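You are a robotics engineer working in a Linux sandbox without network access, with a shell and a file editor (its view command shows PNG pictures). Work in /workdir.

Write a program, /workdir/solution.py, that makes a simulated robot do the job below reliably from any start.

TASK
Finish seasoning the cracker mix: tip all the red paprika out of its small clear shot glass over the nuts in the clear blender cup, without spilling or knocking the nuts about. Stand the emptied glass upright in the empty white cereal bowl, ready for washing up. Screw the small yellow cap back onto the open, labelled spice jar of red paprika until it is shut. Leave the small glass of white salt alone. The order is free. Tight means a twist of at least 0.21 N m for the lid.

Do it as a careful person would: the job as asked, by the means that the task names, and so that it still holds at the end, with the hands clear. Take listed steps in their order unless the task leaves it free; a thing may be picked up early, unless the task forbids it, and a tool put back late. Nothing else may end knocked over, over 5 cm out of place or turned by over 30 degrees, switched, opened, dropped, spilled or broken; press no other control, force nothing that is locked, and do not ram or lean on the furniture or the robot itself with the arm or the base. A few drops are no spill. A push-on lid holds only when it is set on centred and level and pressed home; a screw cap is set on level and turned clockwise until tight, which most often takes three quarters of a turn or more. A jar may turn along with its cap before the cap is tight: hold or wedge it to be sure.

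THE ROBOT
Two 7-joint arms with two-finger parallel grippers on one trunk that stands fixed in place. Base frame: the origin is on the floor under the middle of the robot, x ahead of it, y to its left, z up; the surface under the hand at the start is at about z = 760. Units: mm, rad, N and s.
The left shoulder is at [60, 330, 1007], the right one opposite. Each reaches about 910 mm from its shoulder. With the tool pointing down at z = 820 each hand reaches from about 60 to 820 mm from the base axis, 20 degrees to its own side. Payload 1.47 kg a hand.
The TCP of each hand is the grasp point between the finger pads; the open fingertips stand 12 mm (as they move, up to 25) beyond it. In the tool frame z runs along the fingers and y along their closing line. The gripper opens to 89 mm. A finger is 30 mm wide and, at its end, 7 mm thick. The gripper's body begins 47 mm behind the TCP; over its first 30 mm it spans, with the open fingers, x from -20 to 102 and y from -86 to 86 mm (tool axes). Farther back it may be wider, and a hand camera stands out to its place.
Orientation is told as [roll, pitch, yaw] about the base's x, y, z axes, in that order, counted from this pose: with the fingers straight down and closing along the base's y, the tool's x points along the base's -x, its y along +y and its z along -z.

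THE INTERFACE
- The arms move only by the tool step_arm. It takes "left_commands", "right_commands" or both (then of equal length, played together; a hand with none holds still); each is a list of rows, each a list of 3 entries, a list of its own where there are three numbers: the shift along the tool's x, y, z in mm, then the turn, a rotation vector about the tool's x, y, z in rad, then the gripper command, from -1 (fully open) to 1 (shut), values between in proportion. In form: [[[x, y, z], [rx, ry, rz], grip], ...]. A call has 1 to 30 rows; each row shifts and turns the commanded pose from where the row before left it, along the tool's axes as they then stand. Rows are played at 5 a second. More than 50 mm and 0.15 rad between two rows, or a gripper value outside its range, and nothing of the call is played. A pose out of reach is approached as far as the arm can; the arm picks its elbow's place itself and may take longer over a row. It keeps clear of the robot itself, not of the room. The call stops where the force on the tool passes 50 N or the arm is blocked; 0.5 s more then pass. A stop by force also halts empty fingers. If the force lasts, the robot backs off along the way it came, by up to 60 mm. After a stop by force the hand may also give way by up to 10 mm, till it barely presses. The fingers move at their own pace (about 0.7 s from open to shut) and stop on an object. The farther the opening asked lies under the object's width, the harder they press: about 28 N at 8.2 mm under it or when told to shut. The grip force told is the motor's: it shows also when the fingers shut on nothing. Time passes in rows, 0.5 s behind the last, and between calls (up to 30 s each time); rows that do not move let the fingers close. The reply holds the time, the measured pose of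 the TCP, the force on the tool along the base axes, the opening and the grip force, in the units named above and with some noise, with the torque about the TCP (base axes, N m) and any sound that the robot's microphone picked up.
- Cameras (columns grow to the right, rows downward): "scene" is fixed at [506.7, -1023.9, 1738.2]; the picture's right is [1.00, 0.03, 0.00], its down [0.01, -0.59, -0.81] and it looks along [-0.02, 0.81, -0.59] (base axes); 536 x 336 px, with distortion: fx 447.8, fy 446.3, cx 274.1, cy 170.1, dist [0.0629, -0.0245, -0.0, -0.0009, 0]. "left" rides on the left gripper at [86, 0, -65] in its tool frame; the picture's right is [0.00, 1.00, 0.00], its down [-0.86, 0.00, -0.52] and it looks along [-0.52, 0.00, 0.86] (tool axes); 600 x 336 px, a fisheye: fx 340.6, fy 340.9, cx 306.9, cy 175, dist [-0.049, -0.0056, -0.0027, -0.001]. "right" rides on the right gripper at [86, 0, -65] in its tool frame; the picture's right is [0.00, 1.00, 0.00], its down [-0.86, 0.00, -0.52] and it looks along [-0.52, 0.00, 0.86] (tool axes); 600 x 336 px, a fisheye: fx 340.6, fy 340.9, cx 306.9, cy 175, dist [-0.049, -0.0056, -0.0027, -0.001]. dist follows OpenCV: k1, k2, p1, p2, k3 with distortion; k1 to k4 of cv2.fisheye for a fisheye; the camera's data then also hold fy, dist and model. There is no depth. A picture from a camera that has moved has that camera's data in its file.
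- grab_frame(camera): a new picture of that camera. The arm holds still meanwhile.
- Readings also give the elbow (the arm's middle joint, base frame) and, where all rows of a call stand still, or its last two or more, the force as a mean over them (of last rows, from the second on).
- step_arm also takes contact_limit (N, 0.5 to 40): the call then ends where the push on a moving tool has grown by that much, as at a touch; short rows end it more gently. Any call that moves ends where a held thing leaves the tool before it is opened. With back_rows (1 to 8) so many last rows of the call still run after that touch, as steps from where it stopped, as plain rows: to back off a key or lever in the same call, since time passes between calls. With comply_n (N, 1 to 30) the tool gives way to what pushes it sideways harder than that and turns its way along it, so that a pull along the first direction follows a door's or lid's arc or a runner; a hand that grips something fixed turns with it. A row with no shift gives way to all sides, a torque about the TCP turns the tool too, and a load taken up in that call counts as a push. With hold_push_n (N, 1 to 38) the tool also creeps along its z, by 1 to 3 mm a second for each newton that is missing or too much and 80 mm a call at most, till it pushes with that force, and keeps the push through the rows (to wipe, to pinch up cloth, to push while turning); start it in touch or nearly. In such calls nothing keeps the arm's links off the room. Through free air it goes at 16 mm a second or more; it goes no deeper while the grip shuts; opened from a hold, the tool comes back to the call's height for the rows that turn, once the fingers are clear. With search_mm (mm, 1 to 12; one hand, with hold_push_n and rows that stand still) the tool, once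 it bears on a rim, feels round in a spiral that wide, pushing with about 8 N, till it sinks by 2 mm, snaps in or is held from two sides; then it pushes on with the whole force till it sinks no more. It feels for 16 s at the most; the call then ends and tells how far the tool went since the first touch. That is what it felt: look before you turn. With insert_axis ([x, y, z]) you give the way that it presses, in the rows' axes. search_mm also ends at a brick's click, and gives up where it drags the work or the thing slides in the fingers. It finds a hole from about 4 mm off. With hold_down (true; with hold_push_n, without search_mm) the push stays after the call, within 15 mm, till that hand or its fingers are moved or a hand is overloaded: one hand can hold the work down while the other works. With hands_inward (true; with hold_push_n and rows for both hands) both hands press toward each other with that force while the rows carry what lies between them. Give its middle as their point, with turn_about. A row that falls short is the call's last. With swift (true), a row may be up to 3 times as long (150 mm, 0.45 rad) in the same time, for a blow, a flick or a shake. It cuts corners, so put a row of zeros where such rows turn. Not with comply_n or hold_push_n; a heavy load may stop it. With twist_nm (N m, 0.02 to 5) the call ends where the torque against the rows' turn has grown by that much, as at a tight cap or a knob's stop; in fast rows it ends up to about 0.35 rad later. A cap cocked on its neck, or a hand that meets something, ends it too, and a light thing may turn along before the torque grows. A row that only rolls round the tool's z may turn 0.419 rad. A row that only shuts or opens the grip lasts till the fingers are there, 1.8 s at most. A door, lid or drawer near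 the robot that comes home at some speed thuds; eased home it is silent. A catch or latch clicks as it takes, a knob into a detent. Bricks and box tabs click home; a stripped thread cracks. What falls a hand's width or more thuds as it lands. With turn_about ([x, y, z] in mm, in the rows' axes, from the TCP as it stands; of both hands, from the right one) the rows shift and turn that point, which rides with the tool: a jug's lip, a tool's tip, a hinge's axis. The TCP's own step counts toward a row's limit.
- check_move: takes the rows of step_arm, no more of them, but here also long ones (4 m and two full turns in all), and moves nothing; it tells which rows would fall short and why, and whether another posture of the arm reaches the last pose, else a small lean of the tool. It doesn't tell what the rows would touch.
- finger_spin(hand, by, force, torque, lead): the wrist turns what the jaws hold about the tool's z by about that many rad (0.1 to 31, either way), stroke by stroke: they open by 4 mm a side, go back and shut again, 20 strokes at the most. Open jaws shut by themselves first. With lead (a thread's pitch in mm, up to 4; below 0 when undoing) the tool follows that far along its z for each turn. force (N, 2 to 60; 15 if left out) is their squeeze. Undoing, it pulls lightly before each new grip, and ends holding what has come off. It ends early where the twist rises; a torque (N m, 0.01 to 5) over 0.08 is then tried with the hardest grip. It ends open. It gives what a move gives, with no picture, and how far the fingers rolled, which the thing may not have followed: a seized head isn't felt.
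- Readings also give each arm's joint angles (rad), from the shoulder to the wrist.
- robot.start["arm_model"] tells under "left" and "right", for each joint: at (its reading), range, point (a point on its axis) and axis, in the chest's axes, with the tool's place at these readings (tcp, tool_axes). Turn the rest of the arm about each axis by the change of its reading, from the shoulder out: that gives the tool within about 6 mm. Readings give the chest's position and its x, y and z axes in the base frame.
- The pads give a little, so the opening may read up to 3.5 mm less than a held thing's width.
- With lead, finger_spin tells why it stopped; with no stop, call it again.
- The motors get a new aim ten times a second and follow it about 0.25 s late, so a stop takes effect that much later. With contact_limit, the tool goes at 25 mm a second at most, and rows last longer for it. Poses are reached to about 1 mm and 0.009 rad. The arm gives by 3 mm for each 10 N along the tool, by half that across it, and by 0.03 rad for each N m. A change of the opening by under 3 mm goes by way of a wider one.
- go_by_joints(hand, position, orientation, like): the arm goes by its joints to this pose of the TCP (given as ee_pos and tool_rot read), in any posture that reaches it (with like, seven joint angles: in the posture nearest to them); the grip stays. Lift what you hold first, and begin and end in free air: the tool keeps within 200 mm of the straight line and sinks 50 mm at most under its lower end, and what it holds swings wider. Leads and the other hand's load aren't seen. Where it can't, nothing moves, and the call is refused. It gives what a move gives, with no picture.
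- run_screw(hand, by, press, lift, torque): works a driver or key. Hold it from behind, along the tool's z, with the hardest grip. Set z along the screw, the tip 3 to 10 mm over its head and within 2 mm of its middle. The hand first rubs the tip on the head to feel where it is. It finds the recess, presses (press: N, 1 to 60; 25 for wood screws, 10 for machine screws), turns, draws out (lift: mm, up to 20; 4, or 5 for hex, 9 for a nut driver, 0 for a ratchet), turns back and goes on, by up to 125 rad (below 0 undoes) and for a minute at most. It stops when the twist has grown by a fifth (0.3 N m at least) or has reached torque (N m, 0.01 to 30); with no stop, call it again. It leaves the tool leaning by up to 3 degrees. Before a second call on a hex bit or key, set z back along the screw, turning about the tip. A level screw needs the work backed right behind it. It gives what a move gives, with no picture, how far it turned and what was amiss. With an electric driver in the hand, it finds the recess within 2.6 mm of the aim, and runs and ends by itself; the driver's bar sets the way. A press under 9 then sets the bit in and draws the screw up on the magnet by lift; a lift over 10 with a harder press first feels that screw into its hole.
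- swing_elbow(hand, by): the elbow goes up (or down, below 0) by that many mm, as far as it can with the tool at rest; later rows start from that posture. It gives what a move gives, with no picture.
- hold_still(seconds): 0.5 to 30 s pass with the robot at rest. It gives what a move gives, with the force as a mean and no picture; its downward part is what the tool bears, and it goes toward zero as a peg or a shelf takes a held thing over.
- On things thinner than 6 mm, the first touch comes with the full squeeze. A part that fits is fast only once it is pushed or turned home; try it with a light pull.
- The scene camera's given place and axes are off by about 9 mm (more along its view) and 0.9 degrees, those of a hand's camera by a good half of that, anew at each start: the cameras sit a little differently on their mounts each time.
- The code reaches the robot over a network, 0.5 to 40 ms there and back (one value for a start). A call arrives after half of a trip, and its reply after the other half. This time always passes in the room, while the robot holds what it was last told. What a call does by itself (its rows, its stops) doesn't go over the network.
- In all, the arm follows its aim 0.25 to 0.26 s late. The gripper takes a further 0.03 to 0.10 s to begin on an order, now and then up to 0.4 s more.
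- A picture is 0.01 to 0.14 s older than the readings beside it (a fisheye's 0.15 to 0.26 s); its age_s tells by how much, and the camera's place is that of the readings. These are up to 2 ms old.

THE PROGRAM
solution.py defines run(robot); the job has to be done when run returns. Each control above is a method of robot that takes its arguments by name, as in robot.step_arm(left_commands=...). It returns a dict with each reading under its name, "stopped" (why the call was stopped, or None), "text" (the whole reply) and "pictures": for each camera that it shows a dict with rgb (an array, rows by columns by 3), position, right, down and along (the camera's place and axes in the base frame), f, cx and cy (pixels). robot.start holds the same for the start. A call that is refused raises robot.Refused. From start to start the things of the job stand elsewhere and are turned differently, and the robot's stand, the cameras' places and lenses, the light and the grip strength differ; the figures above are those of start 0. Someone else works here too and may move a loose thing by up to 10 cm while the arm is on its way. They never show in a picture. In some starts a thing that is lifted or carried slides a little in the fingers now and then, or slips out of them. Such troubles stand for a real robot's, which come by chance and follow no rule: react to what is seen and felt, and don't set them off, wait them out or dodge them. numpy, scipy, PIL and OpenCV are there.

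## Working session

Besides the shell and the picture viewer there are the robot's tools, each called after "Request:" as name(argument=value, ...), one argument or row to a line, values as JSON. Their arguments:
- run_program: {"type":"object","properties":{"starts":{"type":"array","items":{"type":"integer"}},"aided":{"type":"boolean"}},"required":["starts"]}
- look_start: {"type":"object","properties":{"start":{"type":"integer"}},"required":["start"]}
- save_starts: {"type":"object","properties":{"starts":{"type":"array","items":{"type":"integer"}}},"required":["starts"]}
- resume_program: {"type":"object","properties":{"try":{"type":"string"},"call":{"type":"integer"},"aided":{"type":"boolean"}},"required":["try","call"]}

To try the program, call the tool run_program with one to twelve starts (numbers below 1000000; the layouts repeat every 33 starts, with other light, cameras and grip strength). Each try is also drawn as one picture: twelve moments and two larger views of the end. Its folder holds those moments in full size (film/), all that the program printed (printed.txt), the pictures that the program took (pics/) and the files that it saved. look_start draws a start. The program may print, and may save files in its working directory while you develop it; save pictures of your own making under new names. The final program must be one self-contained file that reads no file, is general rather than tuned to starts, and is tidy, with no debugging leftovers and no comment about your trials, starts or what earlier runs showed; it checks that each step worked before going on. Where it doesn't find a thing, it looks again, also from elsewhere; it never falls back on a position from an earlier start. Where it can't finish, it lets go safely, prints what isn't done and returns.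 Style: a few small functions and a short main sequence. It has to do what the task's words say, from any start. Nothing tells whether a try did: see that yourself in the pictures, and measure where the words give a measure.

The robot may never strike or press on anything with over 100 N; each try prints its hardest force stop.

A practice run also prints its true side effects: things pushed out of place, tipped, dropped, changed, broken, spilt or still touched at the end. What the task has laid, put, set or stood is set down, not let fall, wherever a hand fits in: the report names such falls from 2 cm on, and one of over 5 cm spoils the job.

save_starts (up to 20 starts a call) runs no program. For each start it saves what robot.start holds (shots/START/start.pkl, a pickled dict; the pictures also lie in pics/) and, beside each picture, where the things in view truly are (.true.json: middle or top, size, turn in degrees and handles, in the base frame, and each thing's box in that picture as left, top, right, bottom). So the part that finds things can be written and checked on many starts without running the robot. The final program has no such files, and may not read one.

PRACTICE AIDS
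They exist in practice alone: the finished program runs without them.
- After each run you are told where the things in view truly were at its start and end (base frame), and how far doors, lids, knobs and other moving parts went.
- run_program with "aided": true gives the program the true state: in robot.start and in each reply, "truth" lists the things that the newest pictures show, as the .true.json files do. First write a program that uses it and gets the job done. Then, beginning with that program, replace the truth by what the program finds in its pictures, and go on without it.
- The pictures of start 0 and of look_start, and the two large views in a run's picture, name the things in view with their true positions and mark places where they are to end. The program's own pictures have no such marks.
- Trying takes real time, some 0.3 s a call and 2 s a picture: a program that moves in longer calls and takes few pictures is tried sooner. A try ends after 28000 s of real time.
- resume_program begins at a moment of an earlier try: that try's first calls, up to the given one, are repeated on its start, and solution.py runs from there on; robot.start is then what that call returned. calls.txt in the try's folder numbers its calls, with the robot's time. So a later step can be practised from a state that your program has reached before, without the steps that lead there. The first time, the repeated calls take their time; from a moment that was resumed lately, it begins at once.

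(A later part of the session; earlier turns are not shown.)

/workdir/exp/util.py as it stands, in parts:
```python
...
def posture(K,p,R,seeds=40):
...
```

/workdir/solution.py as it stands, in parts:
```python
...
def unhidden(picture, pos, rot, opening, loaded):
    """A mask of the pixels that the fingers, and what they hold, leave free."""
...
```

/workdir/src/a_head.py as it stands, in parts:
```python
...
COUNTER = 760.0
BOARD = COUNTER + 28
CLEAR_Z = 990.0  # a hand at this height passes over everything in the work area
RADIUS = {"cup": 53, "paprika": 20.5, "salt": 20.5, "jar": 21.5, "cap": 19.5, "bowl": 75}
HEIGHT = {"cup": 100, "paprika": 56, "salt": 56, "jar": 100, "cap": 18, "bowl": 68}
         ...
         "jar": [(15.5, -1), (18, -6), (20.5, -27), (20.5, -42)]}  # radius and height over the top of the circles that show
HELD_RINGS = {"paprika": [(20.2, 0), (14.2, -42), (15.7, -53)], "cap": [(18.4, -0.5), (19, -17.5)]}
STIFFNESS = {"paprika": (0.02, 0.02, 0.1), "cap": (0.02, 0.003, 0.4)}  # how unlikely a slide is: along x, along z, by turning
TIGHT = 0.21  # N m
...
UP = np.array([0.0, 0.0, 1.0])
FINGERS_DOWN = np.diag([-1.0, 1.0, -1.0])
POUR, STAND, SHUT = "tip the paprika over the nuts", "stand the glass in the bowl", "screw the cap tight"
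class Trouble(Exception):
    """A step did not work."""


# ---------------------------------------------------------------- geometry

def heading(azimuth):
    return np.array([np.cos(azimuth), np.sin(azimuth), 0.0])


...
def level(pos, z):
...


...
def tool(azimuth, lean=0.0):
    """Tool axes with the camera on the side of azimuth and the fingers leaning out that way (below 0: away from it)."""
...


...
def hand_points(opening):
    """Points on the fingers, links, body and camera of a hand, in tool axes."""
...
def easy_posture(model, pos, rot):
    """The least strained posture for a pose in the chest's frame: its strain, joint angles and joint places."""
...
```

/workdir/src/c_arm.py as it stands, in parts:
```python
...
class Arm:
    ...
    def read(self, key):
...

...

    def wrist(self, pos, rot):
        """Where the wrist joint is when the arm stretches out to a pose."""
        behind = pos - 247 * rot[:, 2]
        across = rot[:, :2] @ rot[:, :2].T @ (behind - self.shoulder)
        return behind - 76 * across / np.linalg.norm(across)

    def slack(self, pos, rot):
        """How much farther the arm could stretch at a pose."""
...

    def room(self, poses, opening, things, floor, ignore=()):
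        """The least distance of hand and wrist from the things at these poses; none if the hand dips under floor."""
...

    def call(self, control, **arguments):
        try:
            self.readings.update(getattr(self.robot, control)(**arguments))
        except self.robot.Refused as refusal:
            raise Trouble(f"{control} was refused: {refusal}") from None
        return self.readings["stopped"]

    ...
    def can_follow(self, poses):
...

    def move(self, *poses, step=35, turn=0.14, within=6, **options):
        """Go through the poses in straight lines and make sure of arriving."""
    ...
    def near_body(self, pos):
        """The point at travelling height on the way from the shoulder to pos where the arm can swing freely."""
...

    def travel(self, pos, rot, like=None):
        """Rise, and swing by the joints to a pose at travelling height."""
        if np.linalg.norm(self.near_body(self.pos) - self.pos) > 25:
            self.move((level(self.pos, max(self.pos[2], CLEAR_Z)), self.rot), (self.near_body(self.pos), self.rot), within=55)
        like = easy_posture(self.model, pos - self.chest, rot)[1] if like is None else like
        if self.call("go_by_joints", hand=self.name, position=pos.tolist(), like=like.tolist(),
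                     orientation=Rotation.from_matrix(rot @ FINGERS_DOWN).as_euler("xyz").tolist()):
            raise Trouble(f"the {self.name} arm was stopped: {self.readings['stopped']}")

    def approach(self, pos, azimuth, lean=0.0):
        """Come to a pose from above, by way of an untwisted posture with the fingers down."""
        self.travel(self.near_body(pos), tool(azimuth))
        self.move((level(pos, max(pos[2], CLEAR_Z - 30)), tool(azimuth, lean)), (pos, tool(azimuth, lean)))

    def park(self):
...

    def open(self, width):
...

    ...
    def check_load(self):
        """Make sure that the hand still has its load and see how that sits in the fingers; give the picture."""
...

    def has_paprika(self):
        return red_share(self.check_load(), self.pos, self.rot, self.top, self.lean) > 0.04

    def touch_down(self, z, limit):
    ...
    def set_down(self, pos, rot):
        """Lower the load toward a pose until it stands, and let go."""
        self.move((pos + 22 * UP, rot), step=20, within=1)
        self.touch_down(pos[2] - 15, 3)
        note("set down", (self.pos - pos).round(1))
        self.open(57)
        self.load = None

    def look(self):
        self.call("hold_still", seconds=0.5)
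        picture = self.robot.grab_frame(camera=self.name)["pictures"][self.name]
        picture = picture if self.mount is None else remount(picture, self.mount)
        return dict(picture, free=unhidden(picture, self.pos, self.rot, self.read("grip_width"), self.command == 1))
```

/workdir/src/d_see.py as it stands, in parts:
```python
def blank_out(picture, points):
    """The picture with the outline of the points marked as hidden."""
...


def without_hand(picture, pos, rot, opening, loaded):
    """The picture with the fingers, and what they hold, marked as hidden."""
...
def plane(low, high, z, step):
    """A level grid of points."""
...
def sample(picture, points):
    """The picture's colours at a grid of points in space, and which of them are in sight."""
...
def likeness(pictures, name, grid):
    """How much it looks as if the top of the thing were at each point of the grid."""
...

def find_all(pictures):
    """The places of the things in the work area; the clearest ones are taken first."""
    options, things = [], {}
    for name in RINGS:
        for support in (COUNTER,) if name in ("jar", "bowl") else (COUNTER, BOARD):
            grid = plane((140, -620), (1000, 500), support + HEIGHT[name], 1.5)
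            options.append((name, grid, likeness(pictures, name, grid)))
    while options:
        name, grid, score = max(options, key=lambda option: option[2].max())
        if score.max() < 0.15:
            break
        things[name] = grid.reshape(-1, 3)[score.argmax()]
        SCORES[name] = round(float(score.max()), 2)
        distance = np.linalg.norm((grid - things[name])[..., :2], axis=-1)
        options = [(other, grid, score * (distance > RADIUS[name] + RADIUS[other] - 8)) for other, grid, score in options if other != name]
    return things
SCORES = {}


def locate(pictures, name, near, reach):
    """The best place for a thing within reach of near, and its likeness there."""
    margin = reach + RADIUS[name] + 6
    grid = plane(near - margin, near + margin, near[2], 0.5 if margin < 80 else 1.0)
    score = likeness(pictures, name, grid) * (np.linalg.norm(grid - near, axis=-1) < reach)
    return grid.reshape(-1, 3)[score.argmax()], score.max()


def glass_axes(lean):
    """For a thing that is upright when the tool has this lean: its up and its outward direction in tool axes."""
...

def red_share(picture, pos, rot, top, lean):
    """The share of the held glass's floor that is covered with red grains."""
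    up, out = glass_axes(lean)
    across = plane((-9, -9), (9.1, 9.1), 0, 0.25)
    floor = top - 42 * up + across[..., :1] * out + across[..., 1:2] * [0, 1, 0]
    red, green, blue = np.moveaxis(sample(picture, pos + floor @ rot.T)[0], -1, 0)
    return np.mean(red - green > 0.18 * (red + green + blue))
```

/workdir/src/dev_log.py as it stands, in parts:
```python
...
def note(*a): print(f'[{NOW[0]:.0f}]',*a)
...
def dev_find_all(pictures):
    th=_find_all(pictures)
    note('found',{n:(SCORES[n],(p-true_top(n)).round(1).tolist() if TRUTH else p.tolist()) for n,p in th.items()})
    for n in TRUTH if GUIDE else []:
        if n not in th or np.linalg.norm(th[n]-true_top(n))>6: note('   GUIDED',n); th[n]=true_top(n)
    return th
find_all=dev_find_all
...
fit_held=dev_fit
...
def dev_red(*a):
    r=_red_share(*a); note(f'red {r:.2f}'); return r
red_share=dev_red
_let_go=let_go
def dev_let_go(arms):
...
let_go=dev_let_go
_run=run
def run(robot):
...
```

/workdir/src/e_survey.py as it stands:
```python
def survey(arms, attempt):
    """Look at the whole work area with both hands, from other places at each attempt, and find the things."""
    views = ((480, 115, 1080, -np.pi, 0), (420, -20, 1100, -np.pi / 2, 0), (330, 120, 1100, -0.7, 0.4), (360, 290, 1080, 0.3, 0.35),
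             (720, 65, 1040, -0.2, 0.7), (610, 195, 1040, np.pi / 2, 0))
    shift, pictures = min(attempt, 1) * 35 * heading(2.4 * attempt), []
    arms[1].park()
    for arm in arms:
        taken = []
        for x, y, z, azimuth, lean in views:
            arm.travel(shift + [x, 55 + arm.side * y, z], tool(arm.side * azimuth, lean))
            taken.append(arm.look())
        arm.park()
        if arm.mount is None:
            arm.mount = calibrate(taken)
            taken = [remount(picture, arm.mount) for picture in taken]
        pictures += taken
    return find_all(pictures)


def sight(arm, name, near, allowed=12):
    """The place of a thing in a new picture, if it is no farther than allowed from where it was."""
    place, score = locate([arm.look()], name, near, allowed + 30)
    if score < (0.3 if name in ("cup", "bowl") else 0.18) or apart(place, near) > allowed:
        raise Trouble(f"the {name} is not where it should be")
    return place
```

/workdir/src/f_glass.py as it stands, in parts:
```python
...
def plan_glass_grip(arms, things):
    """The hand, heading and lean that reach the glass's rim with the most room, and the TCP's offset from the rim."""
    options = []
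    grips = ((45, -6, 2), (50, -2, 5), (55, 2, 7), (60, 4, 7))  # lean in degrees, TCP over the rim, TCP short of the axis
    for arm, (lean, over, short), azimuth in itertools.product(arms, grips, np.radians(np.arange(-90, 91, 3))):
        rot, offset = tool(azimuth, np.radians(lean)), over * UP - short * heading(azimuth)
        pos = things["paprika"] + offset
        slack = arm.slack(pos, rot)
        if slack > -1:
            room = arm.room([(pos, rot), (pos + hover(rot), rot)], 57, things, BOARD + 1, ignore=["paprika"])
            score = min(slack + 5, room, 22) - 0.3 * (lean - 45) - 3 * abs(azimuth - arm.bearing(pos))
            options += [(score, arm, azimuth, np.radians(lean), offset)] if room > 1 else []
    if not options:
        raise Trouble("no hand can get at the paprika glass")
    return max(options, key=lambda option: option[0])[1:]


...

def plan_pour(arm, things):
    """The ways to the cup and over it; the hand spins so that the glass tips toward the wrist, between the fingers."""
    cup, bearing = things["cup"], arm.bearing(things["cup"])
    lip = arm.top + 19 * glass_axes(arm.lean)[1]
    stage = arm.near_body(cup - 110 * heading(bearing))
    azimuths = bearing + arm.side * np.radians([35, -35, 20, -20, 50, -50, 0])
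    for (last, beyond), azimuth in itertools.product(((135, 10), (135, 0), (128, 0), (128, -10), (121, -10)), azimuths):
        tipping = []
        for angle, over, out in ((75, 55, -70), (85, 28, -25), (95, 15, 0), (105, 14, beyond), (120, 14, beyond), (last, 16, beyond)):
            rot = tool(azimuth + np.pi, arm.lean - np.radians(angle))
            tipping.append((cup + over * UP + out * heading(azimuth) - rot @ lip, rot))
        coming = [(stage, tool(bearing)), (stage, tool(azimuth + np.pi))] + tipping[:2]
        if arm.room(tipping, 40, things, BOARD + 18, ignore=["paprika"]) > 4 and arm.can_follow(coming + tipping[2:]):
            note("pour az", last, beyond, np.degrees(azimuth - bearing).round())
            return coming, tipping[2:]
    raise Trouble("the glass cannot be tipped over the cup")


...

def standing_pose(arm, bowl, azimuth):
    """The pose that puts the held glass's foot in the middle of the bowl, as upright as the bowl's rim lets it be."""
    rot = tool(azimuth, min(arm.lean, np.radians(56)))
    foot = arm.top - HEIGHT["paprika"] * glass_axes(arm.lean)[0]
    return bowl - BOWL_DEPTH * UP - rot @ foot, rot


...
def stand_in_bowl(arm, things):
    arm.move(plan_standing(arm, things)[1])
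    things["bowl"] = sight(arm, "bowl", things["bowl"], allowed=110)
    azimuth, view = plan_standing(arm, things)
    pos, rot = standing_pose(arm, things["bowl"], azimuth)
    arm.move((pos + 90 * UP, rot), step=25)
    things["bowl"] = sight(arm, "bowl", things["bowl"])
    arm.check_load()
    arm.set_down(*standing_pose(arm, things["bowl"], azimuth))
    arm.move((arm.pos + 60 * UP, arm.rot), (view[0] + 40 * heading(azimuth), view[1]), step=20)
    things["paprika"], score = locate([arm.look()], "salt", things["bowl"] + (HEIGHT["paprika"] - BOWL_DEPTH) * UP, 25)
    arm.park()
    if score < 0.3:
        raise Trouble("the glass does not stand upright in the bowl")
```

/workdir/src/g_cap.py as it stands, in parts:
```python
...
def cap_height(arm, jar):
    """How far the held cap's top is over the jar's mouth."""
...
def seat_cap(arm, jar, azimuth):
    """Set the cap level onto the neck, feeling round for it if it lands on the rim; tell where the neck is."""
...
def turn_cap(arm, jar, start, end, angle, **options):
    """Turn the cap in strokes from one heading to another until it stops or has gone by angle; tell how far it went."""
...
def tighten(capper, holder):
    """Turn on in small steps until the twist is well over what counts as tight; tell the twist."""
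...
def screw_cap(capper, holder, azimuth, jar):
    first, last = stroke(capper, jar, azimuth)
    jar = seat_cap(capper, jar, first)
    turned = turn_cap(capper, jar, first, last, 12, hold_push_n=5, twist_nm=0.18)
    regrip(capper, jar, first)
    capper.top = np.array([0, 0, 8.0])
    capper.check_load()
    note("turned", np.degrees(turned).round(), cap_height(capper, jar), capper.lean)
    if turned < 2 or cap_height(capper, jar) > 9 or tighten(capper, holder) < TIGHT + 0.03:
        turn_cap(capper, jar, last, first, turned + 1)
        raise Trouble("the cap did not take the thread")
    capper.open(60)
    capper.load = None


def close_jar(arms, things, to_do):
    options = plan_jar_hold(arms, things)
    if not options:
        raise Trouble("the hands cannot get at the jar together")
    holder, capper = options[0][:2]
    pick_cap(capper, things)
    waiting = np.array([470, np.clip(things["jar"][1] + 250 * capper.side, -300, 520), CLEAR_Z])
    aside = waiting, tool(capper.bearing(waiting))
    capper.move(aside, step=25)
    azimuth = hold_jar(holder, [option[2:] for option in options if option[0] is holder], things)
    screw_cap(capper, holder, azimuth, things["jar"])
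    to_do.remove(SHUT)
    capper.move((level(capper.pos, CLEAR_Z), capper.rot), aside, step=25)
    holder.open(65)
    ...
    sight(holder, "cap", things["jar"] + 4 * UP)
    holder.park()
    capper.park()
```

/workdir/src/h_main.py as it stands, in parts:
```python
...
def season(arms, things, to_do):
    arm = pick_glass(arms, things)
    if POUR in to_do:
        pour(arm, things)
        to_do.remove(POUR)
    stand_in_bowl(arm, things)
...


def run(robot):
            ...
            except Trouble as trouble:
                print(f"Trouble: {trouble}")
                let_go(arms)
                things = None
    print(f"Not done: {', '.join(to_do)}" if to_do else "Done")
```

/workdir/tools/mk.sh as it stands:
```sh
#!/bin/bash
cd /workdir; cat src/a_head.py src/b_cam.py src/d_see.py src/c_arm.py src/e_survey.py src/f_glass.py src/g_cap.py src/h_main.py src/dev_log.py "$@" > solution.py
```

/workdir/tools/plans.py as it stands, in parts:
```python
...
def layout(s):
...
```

```bash
cd /workdir; python3 - <<'E'
def sub(p,a,b):
    s=open(p).read(); assert s.count(a)==1,(p,a,s.count(a)); open(p,'w').write(s.replace(a,b))
def between(p,a,b,new):
    s=open(p).read(); i=s.index(a); j=s.index(b,i) if b else len(s); open(p,'w').write(s[:i]+new+s[j:])
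sub('src/a_head.py','HELD_RINGS =','LIKENESS = {"cap": 0.35, "bowl": 0.32, "cup": 0.25, "salt": 0.26, "paprika": 0.23, "jar": 0.17}  # least that counts; plainest first\nHELD_RINGS =')
between('src/d_see.py','def find_all','def locate','''def find_all(pictures):
    """The places of the things in the work area. Each one that is found is blanked out, as it hides what is behind it."""
    things = {}
    for name, least in LIKENESS.items():
        supports = (COUNTER,) if name in ("jar", "bowl") else (COUNTER, BOARD)
        grids = np.array([plane((170, -620), (960, 500), support + HEIGHT[name], 1.5) for support in supports])
        score = np.array([likeness(pictures, name, grid) for grid in grids]) * (np.abs(grids[..., 0] - 565) < 365)
        for other, place in things.items():
            score *= np.linalg.norm((grids - place)[..., :2], axis=-1) > RADIUS[name] + RADIUS[other] - 6
        SCORES[name] = round(float(score.max()), 2)
        if score.max() > least:
            things[name] = grids.reshape(-1, 3)[score.argmax()]
            body = things[name] + [(RADIUS[name] + 4) * heading(turn) - drop * UP
                                   for turn in np.arange(0, 6.3, 0.4) for drop in (0, HEIGHT[name])]
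            pictures = [blank_out(picture, body) for picture in pictures]
    return things
SCORES = {}


''')
between('src/d_see.py','def red_share',None,'''def red_share(picture, pos, rot, top, lean):
    """The share of the held glass's inside that is clearly redder than the wood around."""
    def redness(colours):
        return np.log((colours[..., 0] + 10.0) / (colours[..., 1] + 10.0))

    across = plane((-21, -21), (21, 21), 0, 0.25)
    mouth = top + across[..., :1] * glass_axes(lean)[1] + across[..., 1:2] * [0, 1, 0]
    inside = redness(sample(picture, pos + mouth @ rot.T)[0])[np.linalg.norm(across, axis=-1) < 21]
    return np.mean(inside > np.median(redness(picture["rgb"])[picture["free"] > 0]) + 0.17)


''')
p='src/c_arm.py'
sub(p,'''        return dict(picture, free=unhidden(picture, self.pos, self.rot, self.read("grip_width"), self.command == 1))''','''        return without_hand(picture, self.pos, self.rot, self.read("grip_width"), self.command == 1)''')
sub(p,'''    def has_paprika(self):
        return red_share(self.check_load(), self.pos, self.rot, self.top, self.lean) > 0.04
''','''    def has_paprika(self):
        return red_share(self.check_load(), self.pos, self.rot, self.top, self.lean) > 0.001
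''')
sub(p,'pos + 22 * UP','pos + 28 * UP')
between(p,'    def travel','    def approach','''    def swing(self, pos, rot, like):
        if self.call("go_by_joints", hand=self.name, position=pos.tolist(), like=like.tolist(),
                     orientation=Rotation.from_matrix(rot @ FINGERS_DOWN).as_euler("xyz").tolist()):
            raise Trouble(f"the {self.name} arm was stopped: {self.readings['stopped']}")

    def travel(self, pos, rot, like=None):
        """Rise, and swing by the joints to a pose at travelling height; if no way is found, by a point ahead of the shoulder."""
        if np.linalg.norm(self.near_body(self.pos) - self.pos) > 25:
            self.move((level(self.pos, max(self.pos[2], CLEAR_Z)), self.rot), (self.near_body(self.pos), self.rot), within=55)
        try:
            self.swing(pos, rot, self.posture(pos, rot) if like is None else like)
        except NoWay:
            if like is not None:
                raise
            ahead = self.shoulder + [400, 0, 60], tool(0)
            self.swing(*ahead, self.posture(*ahead))
            self.swing(pos, rot, self.posture(pos, rot))

''')
sub(p,'''    def wrist(self''','''    def posture(self, pos, rot):
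        return easy_posture(self.model, pos - self.chest, rot)[1]

    def wrist(self''')
sub(p,'raise Trouble(f"{control} was refused','raise NoWay(f"{control} was refused')
sub('src/a_head.py','''    """A step did not work."""
''','''    """A step did not work."""


class NoWay(Trouble):
    """The robot refused a move, and nothing has moved."""
''')
sub('src/e_survey.py','score < (0.3 if name in ("cup", "bowl") else 0.18)','score < LIKENESS[name]')
p='src/f_glass.py'
between(p,'def plan_pour','def standing_pose','''def tipping_poses(arm, cup, azimuth, last, back):
    """The hand's poses that tip the glass toward the wrist, between the fingers, with its lip low over the cup."""
    lip, poses = arm.top + 19 * glass_axes(arm.lean)[1], []
    for angle, over, beyond in ((75, 55, -70), (85, 28, -25), (95, 15, 0), (105, 14, 10 - back / 3), (120, 14, 10 - back / 2),
                                (132, 16, 10 - back * 0.8), (last, 16, 10 - back)):
        rot = tool(azimuth + np.pi, arm.lean - np.radians(angle))
        pos = cup + over * UP + beyond * heading(azimuth) - rot @ lip
        poses.append((level(pos, max(pos[2], BOARD + 21 - (hand_points(40) @ rot[2]).min())), rot))
    return poses


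def plan_pour(arm, things):
    """The way to the cup and the steepest tipping over it that the arm has room for."""
    cup, bearing = things["cup"], arm.bearing(things["cup"])
    stage = arm.near_body(cup - 110 * heading(bearing))
    azimuths = bearing + arm.side * np.radians([35, -35, 20, -20, 50, -50, 0])
    for last, back, azimuth in itertools.product((150, 143, 137), (0, 9, 18, 27), azimuths):
        tipping = tipping_poses(arm, cup, azimuth, last, back)
        coming = [(stage, tool(bearing)), (stage, tool(azimuth + np.pi))]
        if arm.room(tipping, 40, things, BOARD, ignore=["paprika"]) > 5 and arm.can_follow(coming + tipping):
            note("pour az", last, back, np.degrees(azimuth - bearing).round())
            return coming, tipping
    raise Trouble("the glass cannot be tipped over the cup")


def pour(arm, things):
    """Tip the glass over the middle of the cup, again if it turned in the fingers or some stays in it; tell if it is empty."""
    for _ in range(3):
        bearing = arm.bearing(things["cup"])
        arm.move((level(things["cup"] - 110 * heading(bearing), CLEAR_Z), tool(bearing, np.radians(33))), step=25, turn=0.1)
        things["cup"] = sight(arm, "cup", things["cup"], allowed=110)
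        arm.check_load()
        coming, tipping = plan_pour(arm, things)
        arm.move(*coming, step=25)
        arm.move(tipping[0], step=20, turn=0.06, within=2)
        sight(arm, "cup", things["cup"], allowed=7)
        arm.move(tipping[1], step=20, turn=0.06, within=2)
        arm.move(*tipping[2:], step=6, turn=0.025)
        arm.call("hold_still", seconds=1.5)
        arm.look()
        arm.move(*tipping[-2::-1], *coming[::-1], step=25, turn=0.1)
        if not arm.has_paprika() and tipping[-1][1][2] @ glass_axes(arm.lean)[0] < np.cos(np.radians(135)):
            return True
    return not arm.has_paprika()


''')
sub(p,'''    arm.park()
    if score < 0.3:''','''    if score < 0.3:''')
p='src/g_cap.py'
sub(p,'''    jar = seat_cap(capper, jar, first)
''','''    jar = seat_cap(capper, jar, first)
    capper.load = None
''')
sub(p,'''    capper.top = np.array([0, 0, 8.0])
    capper.check_load()
    note("turned", np.degrees(turned).round(), cap_height(capper, jar), capper.lean)
    if turned < 2 or cap_height(capper, jar) > 9 or tighten(capper, holder) < TIGHT + 0.03:
        turn_cap(capper, jar, last, first, turned + 1)
        raise Trouble("the cap did not take the thread")
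    capper.open(60)
    capper.load = None
''','''    capper.top, capper.lean = fit_held(capper.look(), capper.pos, capper.rot, "cap", np.array([0, 0, 8.0]), 0.0)
    note("turned", np.degrees(turned).round(), cap_height(capper, jar), capper.lean)
    if turned < 2 or cap_height(capper, jar) > 9 or tighten(capper, holder) < TIGHT + 0.03:
        turn_cap(capper, jar, last, first, turned + 1)
        capper.load = "cap"
        raise Trouble("the cap did not take the thread")
    capper.open(60)
''')
sub(p,'''    holder.park()
    capper.park()
''','')
p='src/h_main.py'
sub(p,'''    if POUR in to_do:
        pour(arm, things)
        to_do.remove(POUR)''','''    if POUR in to_do and pour(arm, things):
        to_do.remove(POUR)''')
sub(p,'''                print(f"Trouble: {trouble}")
                let_go(arms)
                things = None
''','''                print(f"Trouble: {trouble}")
                dev_trouble(arms)
                things = None
            let_go(arms)
''')
p='src/dev_log.py'
between(p,'_let_go=let_go','_run=run','''def dev_trouble(arms):
    e=sys.exc_info()[1]; rd=arms[0].readings
    note('at',[f.name+':'+str(f.lineno) for f in traceback.extract_tb(e.__traceback__) if not f.name.startswith('dev_')][1:],[l[:250] for l in rd['text'].split('\\n') if not l.startswith(('left_','right_','chest','time_s','truth'))][:6])
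    note([(a.pos,a.read('grip_width'),a.read('joint angles')) for a in arms],{k:(v['centre'],v['tilt']) for k,v in TRUTH.items()})
''')
sub(p,"note(f'red {r:.2f}')","note(f'red {r:.4f}')")
sub(p,"    note('found',","    note('missing',{n:s for n,s in SCORES.items() if n not in th}) if len(th)<6 else 0\n    note('found',")
E
tools/mk.sh; python3 tools/mock.py 2 | cut -c1-200
cat > tools/pourplan3.py <<'E'
import sys; sys.path[:0]=['/workdir','/workdir/tools']
import solution as S, numpy as np
from plans import layout
np.set_printoptions(precision=0,suppress=True,linewidth=200)
for s in range(33):
    arms,th=layout(s)
    a,az,lean,off=S.plan_glass_grip(arms,th); rot=S.tool(az,lean); o=''
    a.can_follow=lambda P:min(a.slack(*p) for p in P)>0
    for piv,deep in ((0,0),(10,0),(16,0),(16,11)):
        got=[]; S.note=lambda *x:got.append(x[1:])
        a.lean=lean-np.radians(piv); a.top=rot.T@-off-deep*S.glass_axes(lean)[0]
        try:
            c,t=S.plan_pour(a,th); lip=t[-1][0]+t[-1][1]@(a.top+19*S.glass_axes(a.lean)[1])
            o+=f" | {got[0][0]} {got[0][1]:2} {got[0][2]:4.0f} over {lip[2]-888:.0f} strain {S.easy_posture(a.model,t[-1][0]-a.chest,t[-1][1])[0]:.1f}"
        except S.Trouble: o+=' | NONE'
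    print(s,a.name[0],round(np.degrees(lean)),th['cup'][:2],o)
E
python3 tools/pourplan3.py
```

```text
[2] found {'cup': (1, [698.0, 51.0, 888.0]), 'salt': (1, [619.0, 126.0, 844.0]), 'cap': (1, [470.0, -30.0, 778.0]), 'paprika': (1, [791.0, 97.0, 844.0]), 'jar': (1, [315.0, 142.0, 860.0]), 'bowl': (1,
[4] #12 locate paprika ['sight', 'pick_glass'] score 1.00 shift 0.0 err [nan nan]
[5] #13 locate paprika ['sight', 'pick_glass'] score 1.00 shift 0.0 err [nan nan]
[8] #14 held paprika centre [-14.14  -0.    16.97] lean 45 
[9] #15 locate cup ['sight', 'pour'] score 1.00 shift 0.0 err [nan nan]
[9] #16 held paprika centre [-14.14  -0.    16.97] lean 45 
[9] pour az 150 27 35.0
[11] #17 locate cup ['sight', 'pour'] score 1.00 shift 0.0 err [nan nan]
[16] #19 held paprika centre [-14.14  -0.    16.97] lean 45 
[16] red 1.0000
[17] #20 locate cup ['sight', 'pour'] score 1.00 shift 0.0 err [nan nan]
[17] #21 held paprika centre [-14.14  -0.    16.97] lean 45 
[17] pour az 150 27 35.0
[19] #22 locate cup ['sight', 'pour'] score 1.00 shift 0.0 err [nan nan]
[24] #24 held paprika centre [-14.14  -0.    16.97] lean 45 
[24] red 0.0000
[25] #25 locate bowl ['sight', 'stand_in_bowl'] score 1.00 shift 0.0 err [nan nan]
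[26] #26 locate bowl ['sight', 'stand_in_bowl'] score 1.00 shift 0.0 err [nan nan]
[26] #27 held paprika centre [-14.14  -0.    16.97] lean 45 
[28] set down [0.  0.  5.8]
[30] #28 locate salt ['stand_in_bowl', 'season'] score 1.00 shift 0.0 err [nan nan]
[32] #29 locate cap ['sight', 'pick_cap'] score 1.00 shift 0.0 err [nan nan]
[33] #30 locate cap ['sight', 'pick_cap'] score 1.00 shift 0.0 err [nan nan]
[36] #31 held cap centre [ 0.  0. 17.] lean 0 
[38] holder right 0.0 [ 1.6  0.7 -0.1  2.  -1.5  1.4  2.7]
[38] #32 locate jar ['sight', 'hold_jar'] score 1.00 shift 0.0 err [nan nan]
[39] #33 locate jar ['sight', 'hold_jar'] score 1.00 shift 0.0 err [nan nan]
[42] #34 locate jar ['sight', 'seat_cap'] score 1.00 shift 0.0 err [nan nan]
[43] #35 held cap centre [ 0.  0. 17.] lean 0 
[45] touch [-0.    0.   13.57] 5.571428571428328
[100] #36 held cap centre [ 0.  0. 17.] lean 0 
[100] turned 745.0 4.0 0.0
[104] tighten 0.0 [0.  0.1 0.2 0.3 0.4] [0.   0.   0.79] [ 0.    0.01 -0.01]
[108] #37 locate cap ['sight', 'close_jar'] score 1.00 shift 0.0 err [nan nan]
Done
0 l 60 [748. 101.]  | 150  0   35 over 22 strain -0.4 | 150  9   35 over 39 strain -0.4 | 150 18   35 over 47 strain -0.4 | NONE
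1 l 50 [698. 151.]  | 150  9   35 over 33 strain -0.5 | 143 18   35 over 35 strain -0.5 | 137 18   35 over 34 strain -0.5 | 143 27  -50 over 52 strain -0.4
2 l 45 [698.  51.]  | 150 27   35 over 37 strain -0.4 | 137 27   35 over 30 strain -0.4 | NONE | 137 27   35 over 47 strain -0.4
3 l 45 [698.  51.]  | 150 27   35 over 37 strain -0.4 | 137 27   35 over 30 strain -0.4 | NONE | 137 27   35 over 47 strain -0.4
4 l 45 [748.  51.]  | 150 27   35 over 37 strain -0.3 | 137 27   35 over 30 strain -0.4 | NONE | 137 27   35 over 47 strain -0.3
5 r 45 [698. 101.]  | 150 27  -35 over 37 strain -0.3 | 137 27  -35 over 30 strain -0.3 | NONE | 137 27  -35 over 47 strain -0.3
6 l 55 [698.  51.]  | 150  0   35 over 29 strain -0.5 | 150 18   35 over 43 strain -0.4 | 150 27   35 over 49 strain -0.4 | 150 27   35 over 60 strain -0.4
7 r 45 [648.  51.]  | 150 27   35 over 37 strain -0.4 | 137 27   35 over 30 strain -0.4 | NONE | 137 27   35 over 47 strain -0.4
8 r 60 [748.  51.]  | 150  0  -35 over 22 strain -0.3 | 150  9  -35 over 39 strain -0.3 | 150 18  -35 over 47 strain -0.2 | NONE
9 r 45 [698. 101.]  | 150 27  -35 over 37 strain -0.3 | 137 27  -35 over 30 strain -0.3 | NONE | 137 27  -35 over 47 strain -0.3
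10 l 55 [698. 101.]  | 150  0   35 over 29 strain -0.5 | 150 18   35 over 43 strain -0.5 | 150 27   35 over 49 strain -0.4 | 150 27   35 over 60 strain -0.4
11 l 45 [648. 151.]  | 150 27   35 over 37 strain -0.5 | 137 27   35 over 30 strain -0.6 | NONE | 137 27   35 over 47 strain -0.5
12 r 55 [648. 101.]  | 150  0  -35 over 29 strain -0.4 | 150 18   35 over 43 strain -0.4 | 150 27   35 over 49 strain -0.3 | 150 27   35 over 60 strain -0.3
13 r 45 [648.  51.]  | 150 27  -35 over 37 strain -0.4 | 137 27  -35 over 30 strain -0.4 | NONE | 137 27  -35 over 47 strain -0.4
14 r 45 [698.  51.]  | 150 27  -35 over 37 strain -0.3 | 137 27  -35 over 30 strain -0.4 | NONE | 137 27  -35 over 47 strain -0.3
15 l 45 [698. 101.]  | 150 27   35 over 37 strain -0.5 | 137 27   35 over 30 strain -0.5 | NONE | 137 27   35 over 47 strain -0.4
16 r 60 [748.  51.]  | 150  0  -35 over 22 strain -0.3 | 150  9  -35 over 39 strain -0.3 | 150 18  -35 over 47 strain -0.2 | NONE
17 l 45 [748. 101.]  | 150 27   35 over 37 strain -0.4 | 137 27   35 over 30 strain -0.4 | NONE | 137 27   35 over 47 strain -0.4
18 r 45 [748. 101.]  | 150 27  -35 over 37 strain -0.2 | 137 27  -35 over 30 strain -0.2 | NONE | 137 27  -35 over 47 strain -0.2
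19 r 45 [698.  51.]  | 150 27  -35 over 37 strain -0.3 | 137 27  -35 over 30 strain -0.4 | NONE | 137 27  -35 over 47 strain -0.3
20 r 55 [698. 101.]  | 150  0  -35 over 29 strain -0.3 | 150 18  -35 over 43 strain -0.3 | 150 27  -35 over 49 strain -0.2 | 150 27  -35 over 60 strain -0.2
21 r 45 [698. 101.]  | 150 27   35 over 37 strain -0.3 | 137 27   35 over 30 strain -0.3 | NONE | 137 27   35 over 47 strain -0.3
22 r 45 [698. 101.]  | 150 27  -35 over 37 strain -0.3 | 137 27  -35 over 30 strain -0.3 | NONE | 137 27  -35 over 47 strain -0.3
23 l 55 [748. 101.]  | 150  0   35 over 29 strain -0.4 | 150 18   35 over 43 strain -0.4 | 150 27   35 over 49 strain -0.3 | 150 27   35 over 60 strain -0.3
24 l 45 [698.  51.]  | 150 27  -50 over 37 strain -0.3 | 137 27  -50 over 30 strain -0.4 | NONE | 137 27  -50 over 47 strain -0.3
25 l 55 [648. 101.]  | 150  0   35 over 29 strain -0.6 | 150 18   35 over 43 strain -0.5 | 150 27   35 over 49 strain -0.5 | 150 27   35 over 60 strain -0.5
26 l 45 [748. 101.]  | 150 27   35 over 37 strain -0.4 | 137 27   35 over 30 strain -0.4 | NONE | 137 27   35 over 47 strain -0.4
27 r 55 [698. 101.]  | 150  0  -35 over 29 strain -0.3 | 150 18  -35 over 43 strain -0.3 | 150 27  -35 over 49 strain -0.2 | 150 27  -35 over 60 strain -0.2
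28 l 45 [698. 101.]  | 150 27   50 over 37 strain -0.4 | 137 27   50 over 30 strain -0.4 | NONE | 137 27   50 over 47 strain -0.4
29 r 45 [698. 101.]  | 150 27  -35 over 37 strain -0.3 | 137 27  -35 over 30 strain -0.3 | NONE | 137 27  -35 over 47 strain -0.3
30 r 45 [698. 101.]  | 150 27  -35 over 37 strain -0.3 | 137 27  -35 over 30 strain -0.3 | NONE | 137 27  -35 over 47 strain -0.3
31 l 45 [698.  51.]  | 150 27   35 over 37 strain -0.4 | 137 27   35 over 30 strain -0.4 | NONE | 137 27   35 over 47 strain -0.4
32 r 45 [698.  51.]  | 150 27  -35 over 37 strain -0.3 | 137 27  -35 over 30 strain -0.4 | NONE | 137 27  -35 over 47 strain -0.3
```

```bash
cd /workdir; cat > tools/ed.py <<'E'
def sub(p,a,b):
    p='/workdir/src/'+p; s=open(p).read(); assert s.count(a)==1,(p,a,s.count(a)); open(p,'w').write(s.replace(a,b))
def between(p,a,b,new):
    p='/workdir/src/'+p; s=open(p).read(); i=s.index(a); j=s.index(b,i) if b else len(s); open(p,'w').write(s[:i]+new+s[j:])
E
python3 - <<'E'
import sys; sys.path.insert(0,'tools'); from ed import *
p='f_glass.py'
sub(p,'- 0.3 * (lean - 45)','- 0.8 * abs(lean - 55)')
sub(p,'''    lip, poses = arm.top + 19 * glass_axes(arm.lean)[1], []
''','''    lip, hand, poses = arm.top + 19 * glass_axes(arm.lean)[1], hand_points(40), []
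    floor = np.where(hand[:, 2] > -30, cup[2] + 7, BOARD + 21)  # for the fingers, and for the rest of the hand
''')
sub(p,'BOARD + 21 - (hand_points(40) @ rot[2]).min()','(floor - hand @ rot[2]).max()')
E
tools/mk.sh; python3 tools/pourplan3.py; python3 tools/plans.py | cut -c1-60
```

```text
0 l 60 [748. 101.]  | 150  0   35 over 22 strain -0.4 | 150  9   35 over 39 strain -0.4 | 150 18   35 over 47 strain -0.4 | 150 18   35 over 57 strain -0.4
1 l 55 [698. 151.]  | 150  0   35 over 29 strain -0.5 | 150 18   35 over 43 strain -0.5 | 150 27   35 over 49 strain -0.4 | 150 27  -50 over 60 strain -0.4
2 l 55 [698.  51.]  | 150  0   35 over 29 strain -0.5 | 150 18   35 over 43 strain -0.4 | 150 27   35 over 49 strain -0.4 | 150 27   35 over 60 strain -0.4
3 l 55 [698.  51.]  | 150  0   35 over 29 strain -0.5 | 150 18   35 over 43 strain -0.4 | 150 27   35 over 49 strain -0.4 | 150 27   35 over 60 strain -0.4
4 l 55 [748.  51.]  | 150  0   35 over 29 strain -0.4 | 150 18   35 over 43 strain -0.3 | 150 27   35 over 49 strain -0.3 | 150 27   35 over 60 strain -0.3
5 r 55 [698. 101.]  | 150  0  -35 over 29 strain -0.3 | 150 18  -35 over 43 strain -0.3 | 150 27  -35 over 49 strain -0.2 | 150 27  -35 over 60 strain -0.2
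6 l 55 [698.  51.]  | 150  0   35 over 29 strain -0.5 | 150 18   35 over 43 strain -0.4 | 150 27   35 over 49 strain -0.4 | 150 27   35 over 60 strain -0.4
7 r 55 [648.  51.]  | 150  0  -35 over 29 strain -0.5 | 150 18   35 over 43 strain -0.4 | 150 27   35 over 49 strain -0.4 | 150 27   35 over 60 strain -0.4
8 r 55 [748.  51.]  | 150  0  -35 over 29 strain -0.3 | 150 18  -35 over 43 strain -0.2 | 150 27  -35 over 49 strain -0.2 | 150 27  -35 over 60 strain -0.2
9 r 55 [698. 101.]  | 150  0  -35 over 29 strain -0.3 | 150 18  -35 over 43 strain -0.3 | 150 27  -35 over 49 strain -0.2 | 150 27  -35 over 60 strain -0.2
10 l 55 [698. 101.]  | 150  0   35 over 29 strain -0.5 | 150 18   35 over 43 strain -0.5 | 150 27   35 over 49 strain -0.4 | 150 27   35 over 60 strain -0.4
11 l 55 [648. 151.]  | 150  0   35 over 29 strain -0.6 | 150 18   35 over 43 strain -0.5 | 150 27   35 over 49 strain -0.5 | 150 27   35 over 60 strain -0.5
12 r 55 [648. 101.]  | 150  0  -35 over 29 strain -0.4 | 150 18   35 over 43 strain -0.4 | 150 27   35 over 49 strain -0.3 | 150 27   35 over 60 strain -0.3
13 r 55 [648.  51.]  | 150  0  -35 over 29 strain -0.5 | 150 18  -35 over 43 strain -0.4 | 150 27  -35 over 49 strain -0.4 | 150 27  -35 over 60 strain -0.4
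14 r 55 [698.  51.]  | 150  0  -35 over 29 strain -0.4 | 150 18  -35 over 43 strain -0.3 | 150 27  -35 over 49 strain -0.3 | 150 27  -35 over 60 strain -0.3
15 l 55 [698. 101.]  | 150  0   35 over 29 strain -0.5 | 150 18   35 over 43 strain -0.5 | 150 27   35 over 49 strain -0.4 | 150 27   35 over 60 strain -0.4
16 r 55 [748.  51.]  | 150  0  -35 over 29 strain -0.3 | 150 18  -35 over 43 strain -0.2 | 150 27  -35 over 49 strain -0.2 | 150 27  -35 over 60 strain -0.2
17 l 55 [748. 101.]  | 150  0   35 over 29 strain -0.4 | 150 18   35 over 43 strain -0.4 | 150 27   35 over 49 strain -0.3 | 150 27   35 over 60 strain -0.3
18 r 55 [748. 101.]  | 150  0  -35 over 29 strain -0.2 | 150 18  -35 over 43 strain -0.2 | 150 27  -35 over 49 strain -0.1 | 150 27  -35 over 60 strain -0.1
19 r 55 [698.  51.]  | 150  0  -35 over 29 strain -0.4 | 150 18  -35 over 43 strain -0.3 | 150 27  -35 over 49 strain -0.3 | 150 27  -35 over 60 strain -0.3
20 r 55 [698. 101.]  | 150  0  -35 over 29 strain -0.3 | 150 18  -35 over 43 strain -0.3 | 150 27  -35 over 49 strain -0.2 | 150 27  -35 over 60 strain -0.2
21 r 55 [698. 101.]  | 150  0  -35 over 29 strain -0.3 | 150 18   35 over 43 strain -0.3 | 150 27   35 over 49 strain -0.2 | 150 27   35 over 60 strain -0.2
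22 r 55 [698. 101.]  | 150  0  -35 over 29 strain -0.3 | 150 18  -35 over 43 strain -0.3 | 150 27  -35 over 49 strain -0.2 | 150 27  -35 over 60 strain -0.2
23 l 55 [748. 101.]  | 150  0   35 over 29 strain -0.4 | 150 18   35 over 43 strain -0.4 | 150 27   35 over 49 strain -0.3 | 150 27   35 over 60 strain -0.3
24 l 55 [698.  51.]  | 150  0   50 over 29 strain -0.4 | 150 18  -50 over 43 strain -0.3 | 150 27  -50 over 49 strain -0.3 | 150 27  -50 over 60 strain -0.3
25 l 55 [648. 101.]  | 150  0   35 over 29 strain -0.6 | 150 18   35 over 43 strain -0.5 | 150 27   35 over 49 strain -0.5 | 150 27   35 over 60 strain -0.5
26 l 55 [748. 101.]  | 150  0   35 over 29 strain -0.4 | 150 18   35 over 43 strain -0.4 | 150 27   35 over 49 strain -0.3 | 150 27   35 over 60 strain -0.3
27 r 55 [698. 101.]  | 150  0  -35 over 29 strain -0.3 | 150 18  -35 over 43 strain -0.3 | 150 27  -35 over 49 strain -0.2 | 150 27  -35 over 60 strain -0.2
28 l 55 [698. 101.]  | 150  0   35 over 29 strain -0.5 | 150 18   50 over 43 strain -0.4 | 150 27   50 over 49 strain -0.3 | 150 27   50 over 60 strain -0.3
29 r 55 [698. 101.]  | 150  0  -35 over 29 strain -0.3 | 150 18  -35 over 43 strain -0.3 | 150 27  -35 over 49 strain -0.2 | 150 27  -35 over 60 strain -0.2
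30 r 55 [698. 101.]  | 150  0  -35 over 29 strain -0.3 | 150 18  -35 over 43 strain -0.3 | 150 27  -35 over 49 strain -0.2 | 150 27  -35 over 60 strain -0.2
31 l 55 [698.  51.]  | 150  0   35 over 29 strain -0.5 | 150 18   35 over 43 strain -0.4 | 150 27   35 over 49 strain -0.4 | 150 27   35 over 60 strain -0.4
32 r 55 [698.  51.]  | 150  0  -35 over 29 strain -0.4 | 150 18  -35 over 43 strain -0.3 | 150 27  -35 over 49 strain -0.3 | 150 27  -35 over 60 strain -0.3
0 l az  -54 lean 60 slack    2 gap   2 | jar [333. 167.] r a
1 l az  -90 lean 55 slack   98 gap  23 | jar [495. 187.] r a
2 l az  -72 lean 55 slack   53 gap   7 | jar [315. 142.] r a
3 l az  -90 lean 55 slack   95 gap  15 | jar [300.  71.] r a
4 l az  -51 lean 55 slack   67 gap  25 | jar [487. 257.] r a
5 r az   27 lean 55 slack  133 gap  25 | jar [300. 328.] r a
6 l az  -63 lean 55 slack   18 gap  20 | jar [409. 233.] r a
7 r az   42 lean 55 slack  176 gap  25 | jar [421.  73.] r a
8 r az   21 lean 55 slack   11 gap  16 | jar [466. 330.] r a
9 r az   72 lean 55 slack   72 gap  22 | jar [306. -19.] l a
10 l az  -90 lean 55 slack   39 gap  17 | jar [361. -20.] l 
11 l az  -21 lean 55 slack  229 gap  24 | jar [257. 224.] r 
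12 r az   69 lean 55 slack   16 gap  21 | jar [452. 139.] r 
13 r az   45 lean 55 slack  173 gap  25 | jar [362. 190.] r 
14 r az   18 lean 55 slack  125 gap  24 | jar [286.  -2.] l 
15 l az  -33 lean 55 slack  211 gap  22 | jar [414. 186.] r 
16 r az   18 lean 55 slack    9 gap  14 | jar [459. 268.] r 
17 l az  -30 lean 55 slack  165 gap  22 | jar [415. 250.] r 
18 r az   30 lean 55 slack   63 gap  24 | jar [325. 258.] r 
19 r az   33 lean 55 slack  144 gap  23 | jar [311.  39.] r 
20 r az   21 lean 55 slack   43 gap  32 | jar [281. 117.] r 
21 r az   39 lean 55 slack  124 gap  25 | jar [396. 114.] r 
22 r az   21 lean 55 slack  109 gap  37 | jar [321. 356.] r 
23 l az  -87 lean 55 slack   14 gap  17 | jar [379. 285.] r 
24 l az  -84 lean 55 slack   68 gap  23 | jar [410.  52.] r 
25 l az  -84 lean 55 slack   10 gap  15 | jar [238.  59.] r 
26 l az  -78 lean 55 slack   38 gap  23 | jar [334.  43.] r 
27 r az   33 lean 55 slack   30 gap  23 | jar [382. 221.] r 
28 l az  -12 lean 55 slack  175 gap  23 | jar [430. 126.] r 
29 r az   27 lean 55 slack  124 gap  23 | jar [342.   6.] r 
30 r az   21 lean 55 slack  111 gap  24 | jar [342. -54.] l 
31 l az  -42 lean 55 slack  128 gap  22 | jar [399. 318.] r 
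32 r az   45 lean 55 slack  109 gap  23 | jar [371.  81.] r 
```

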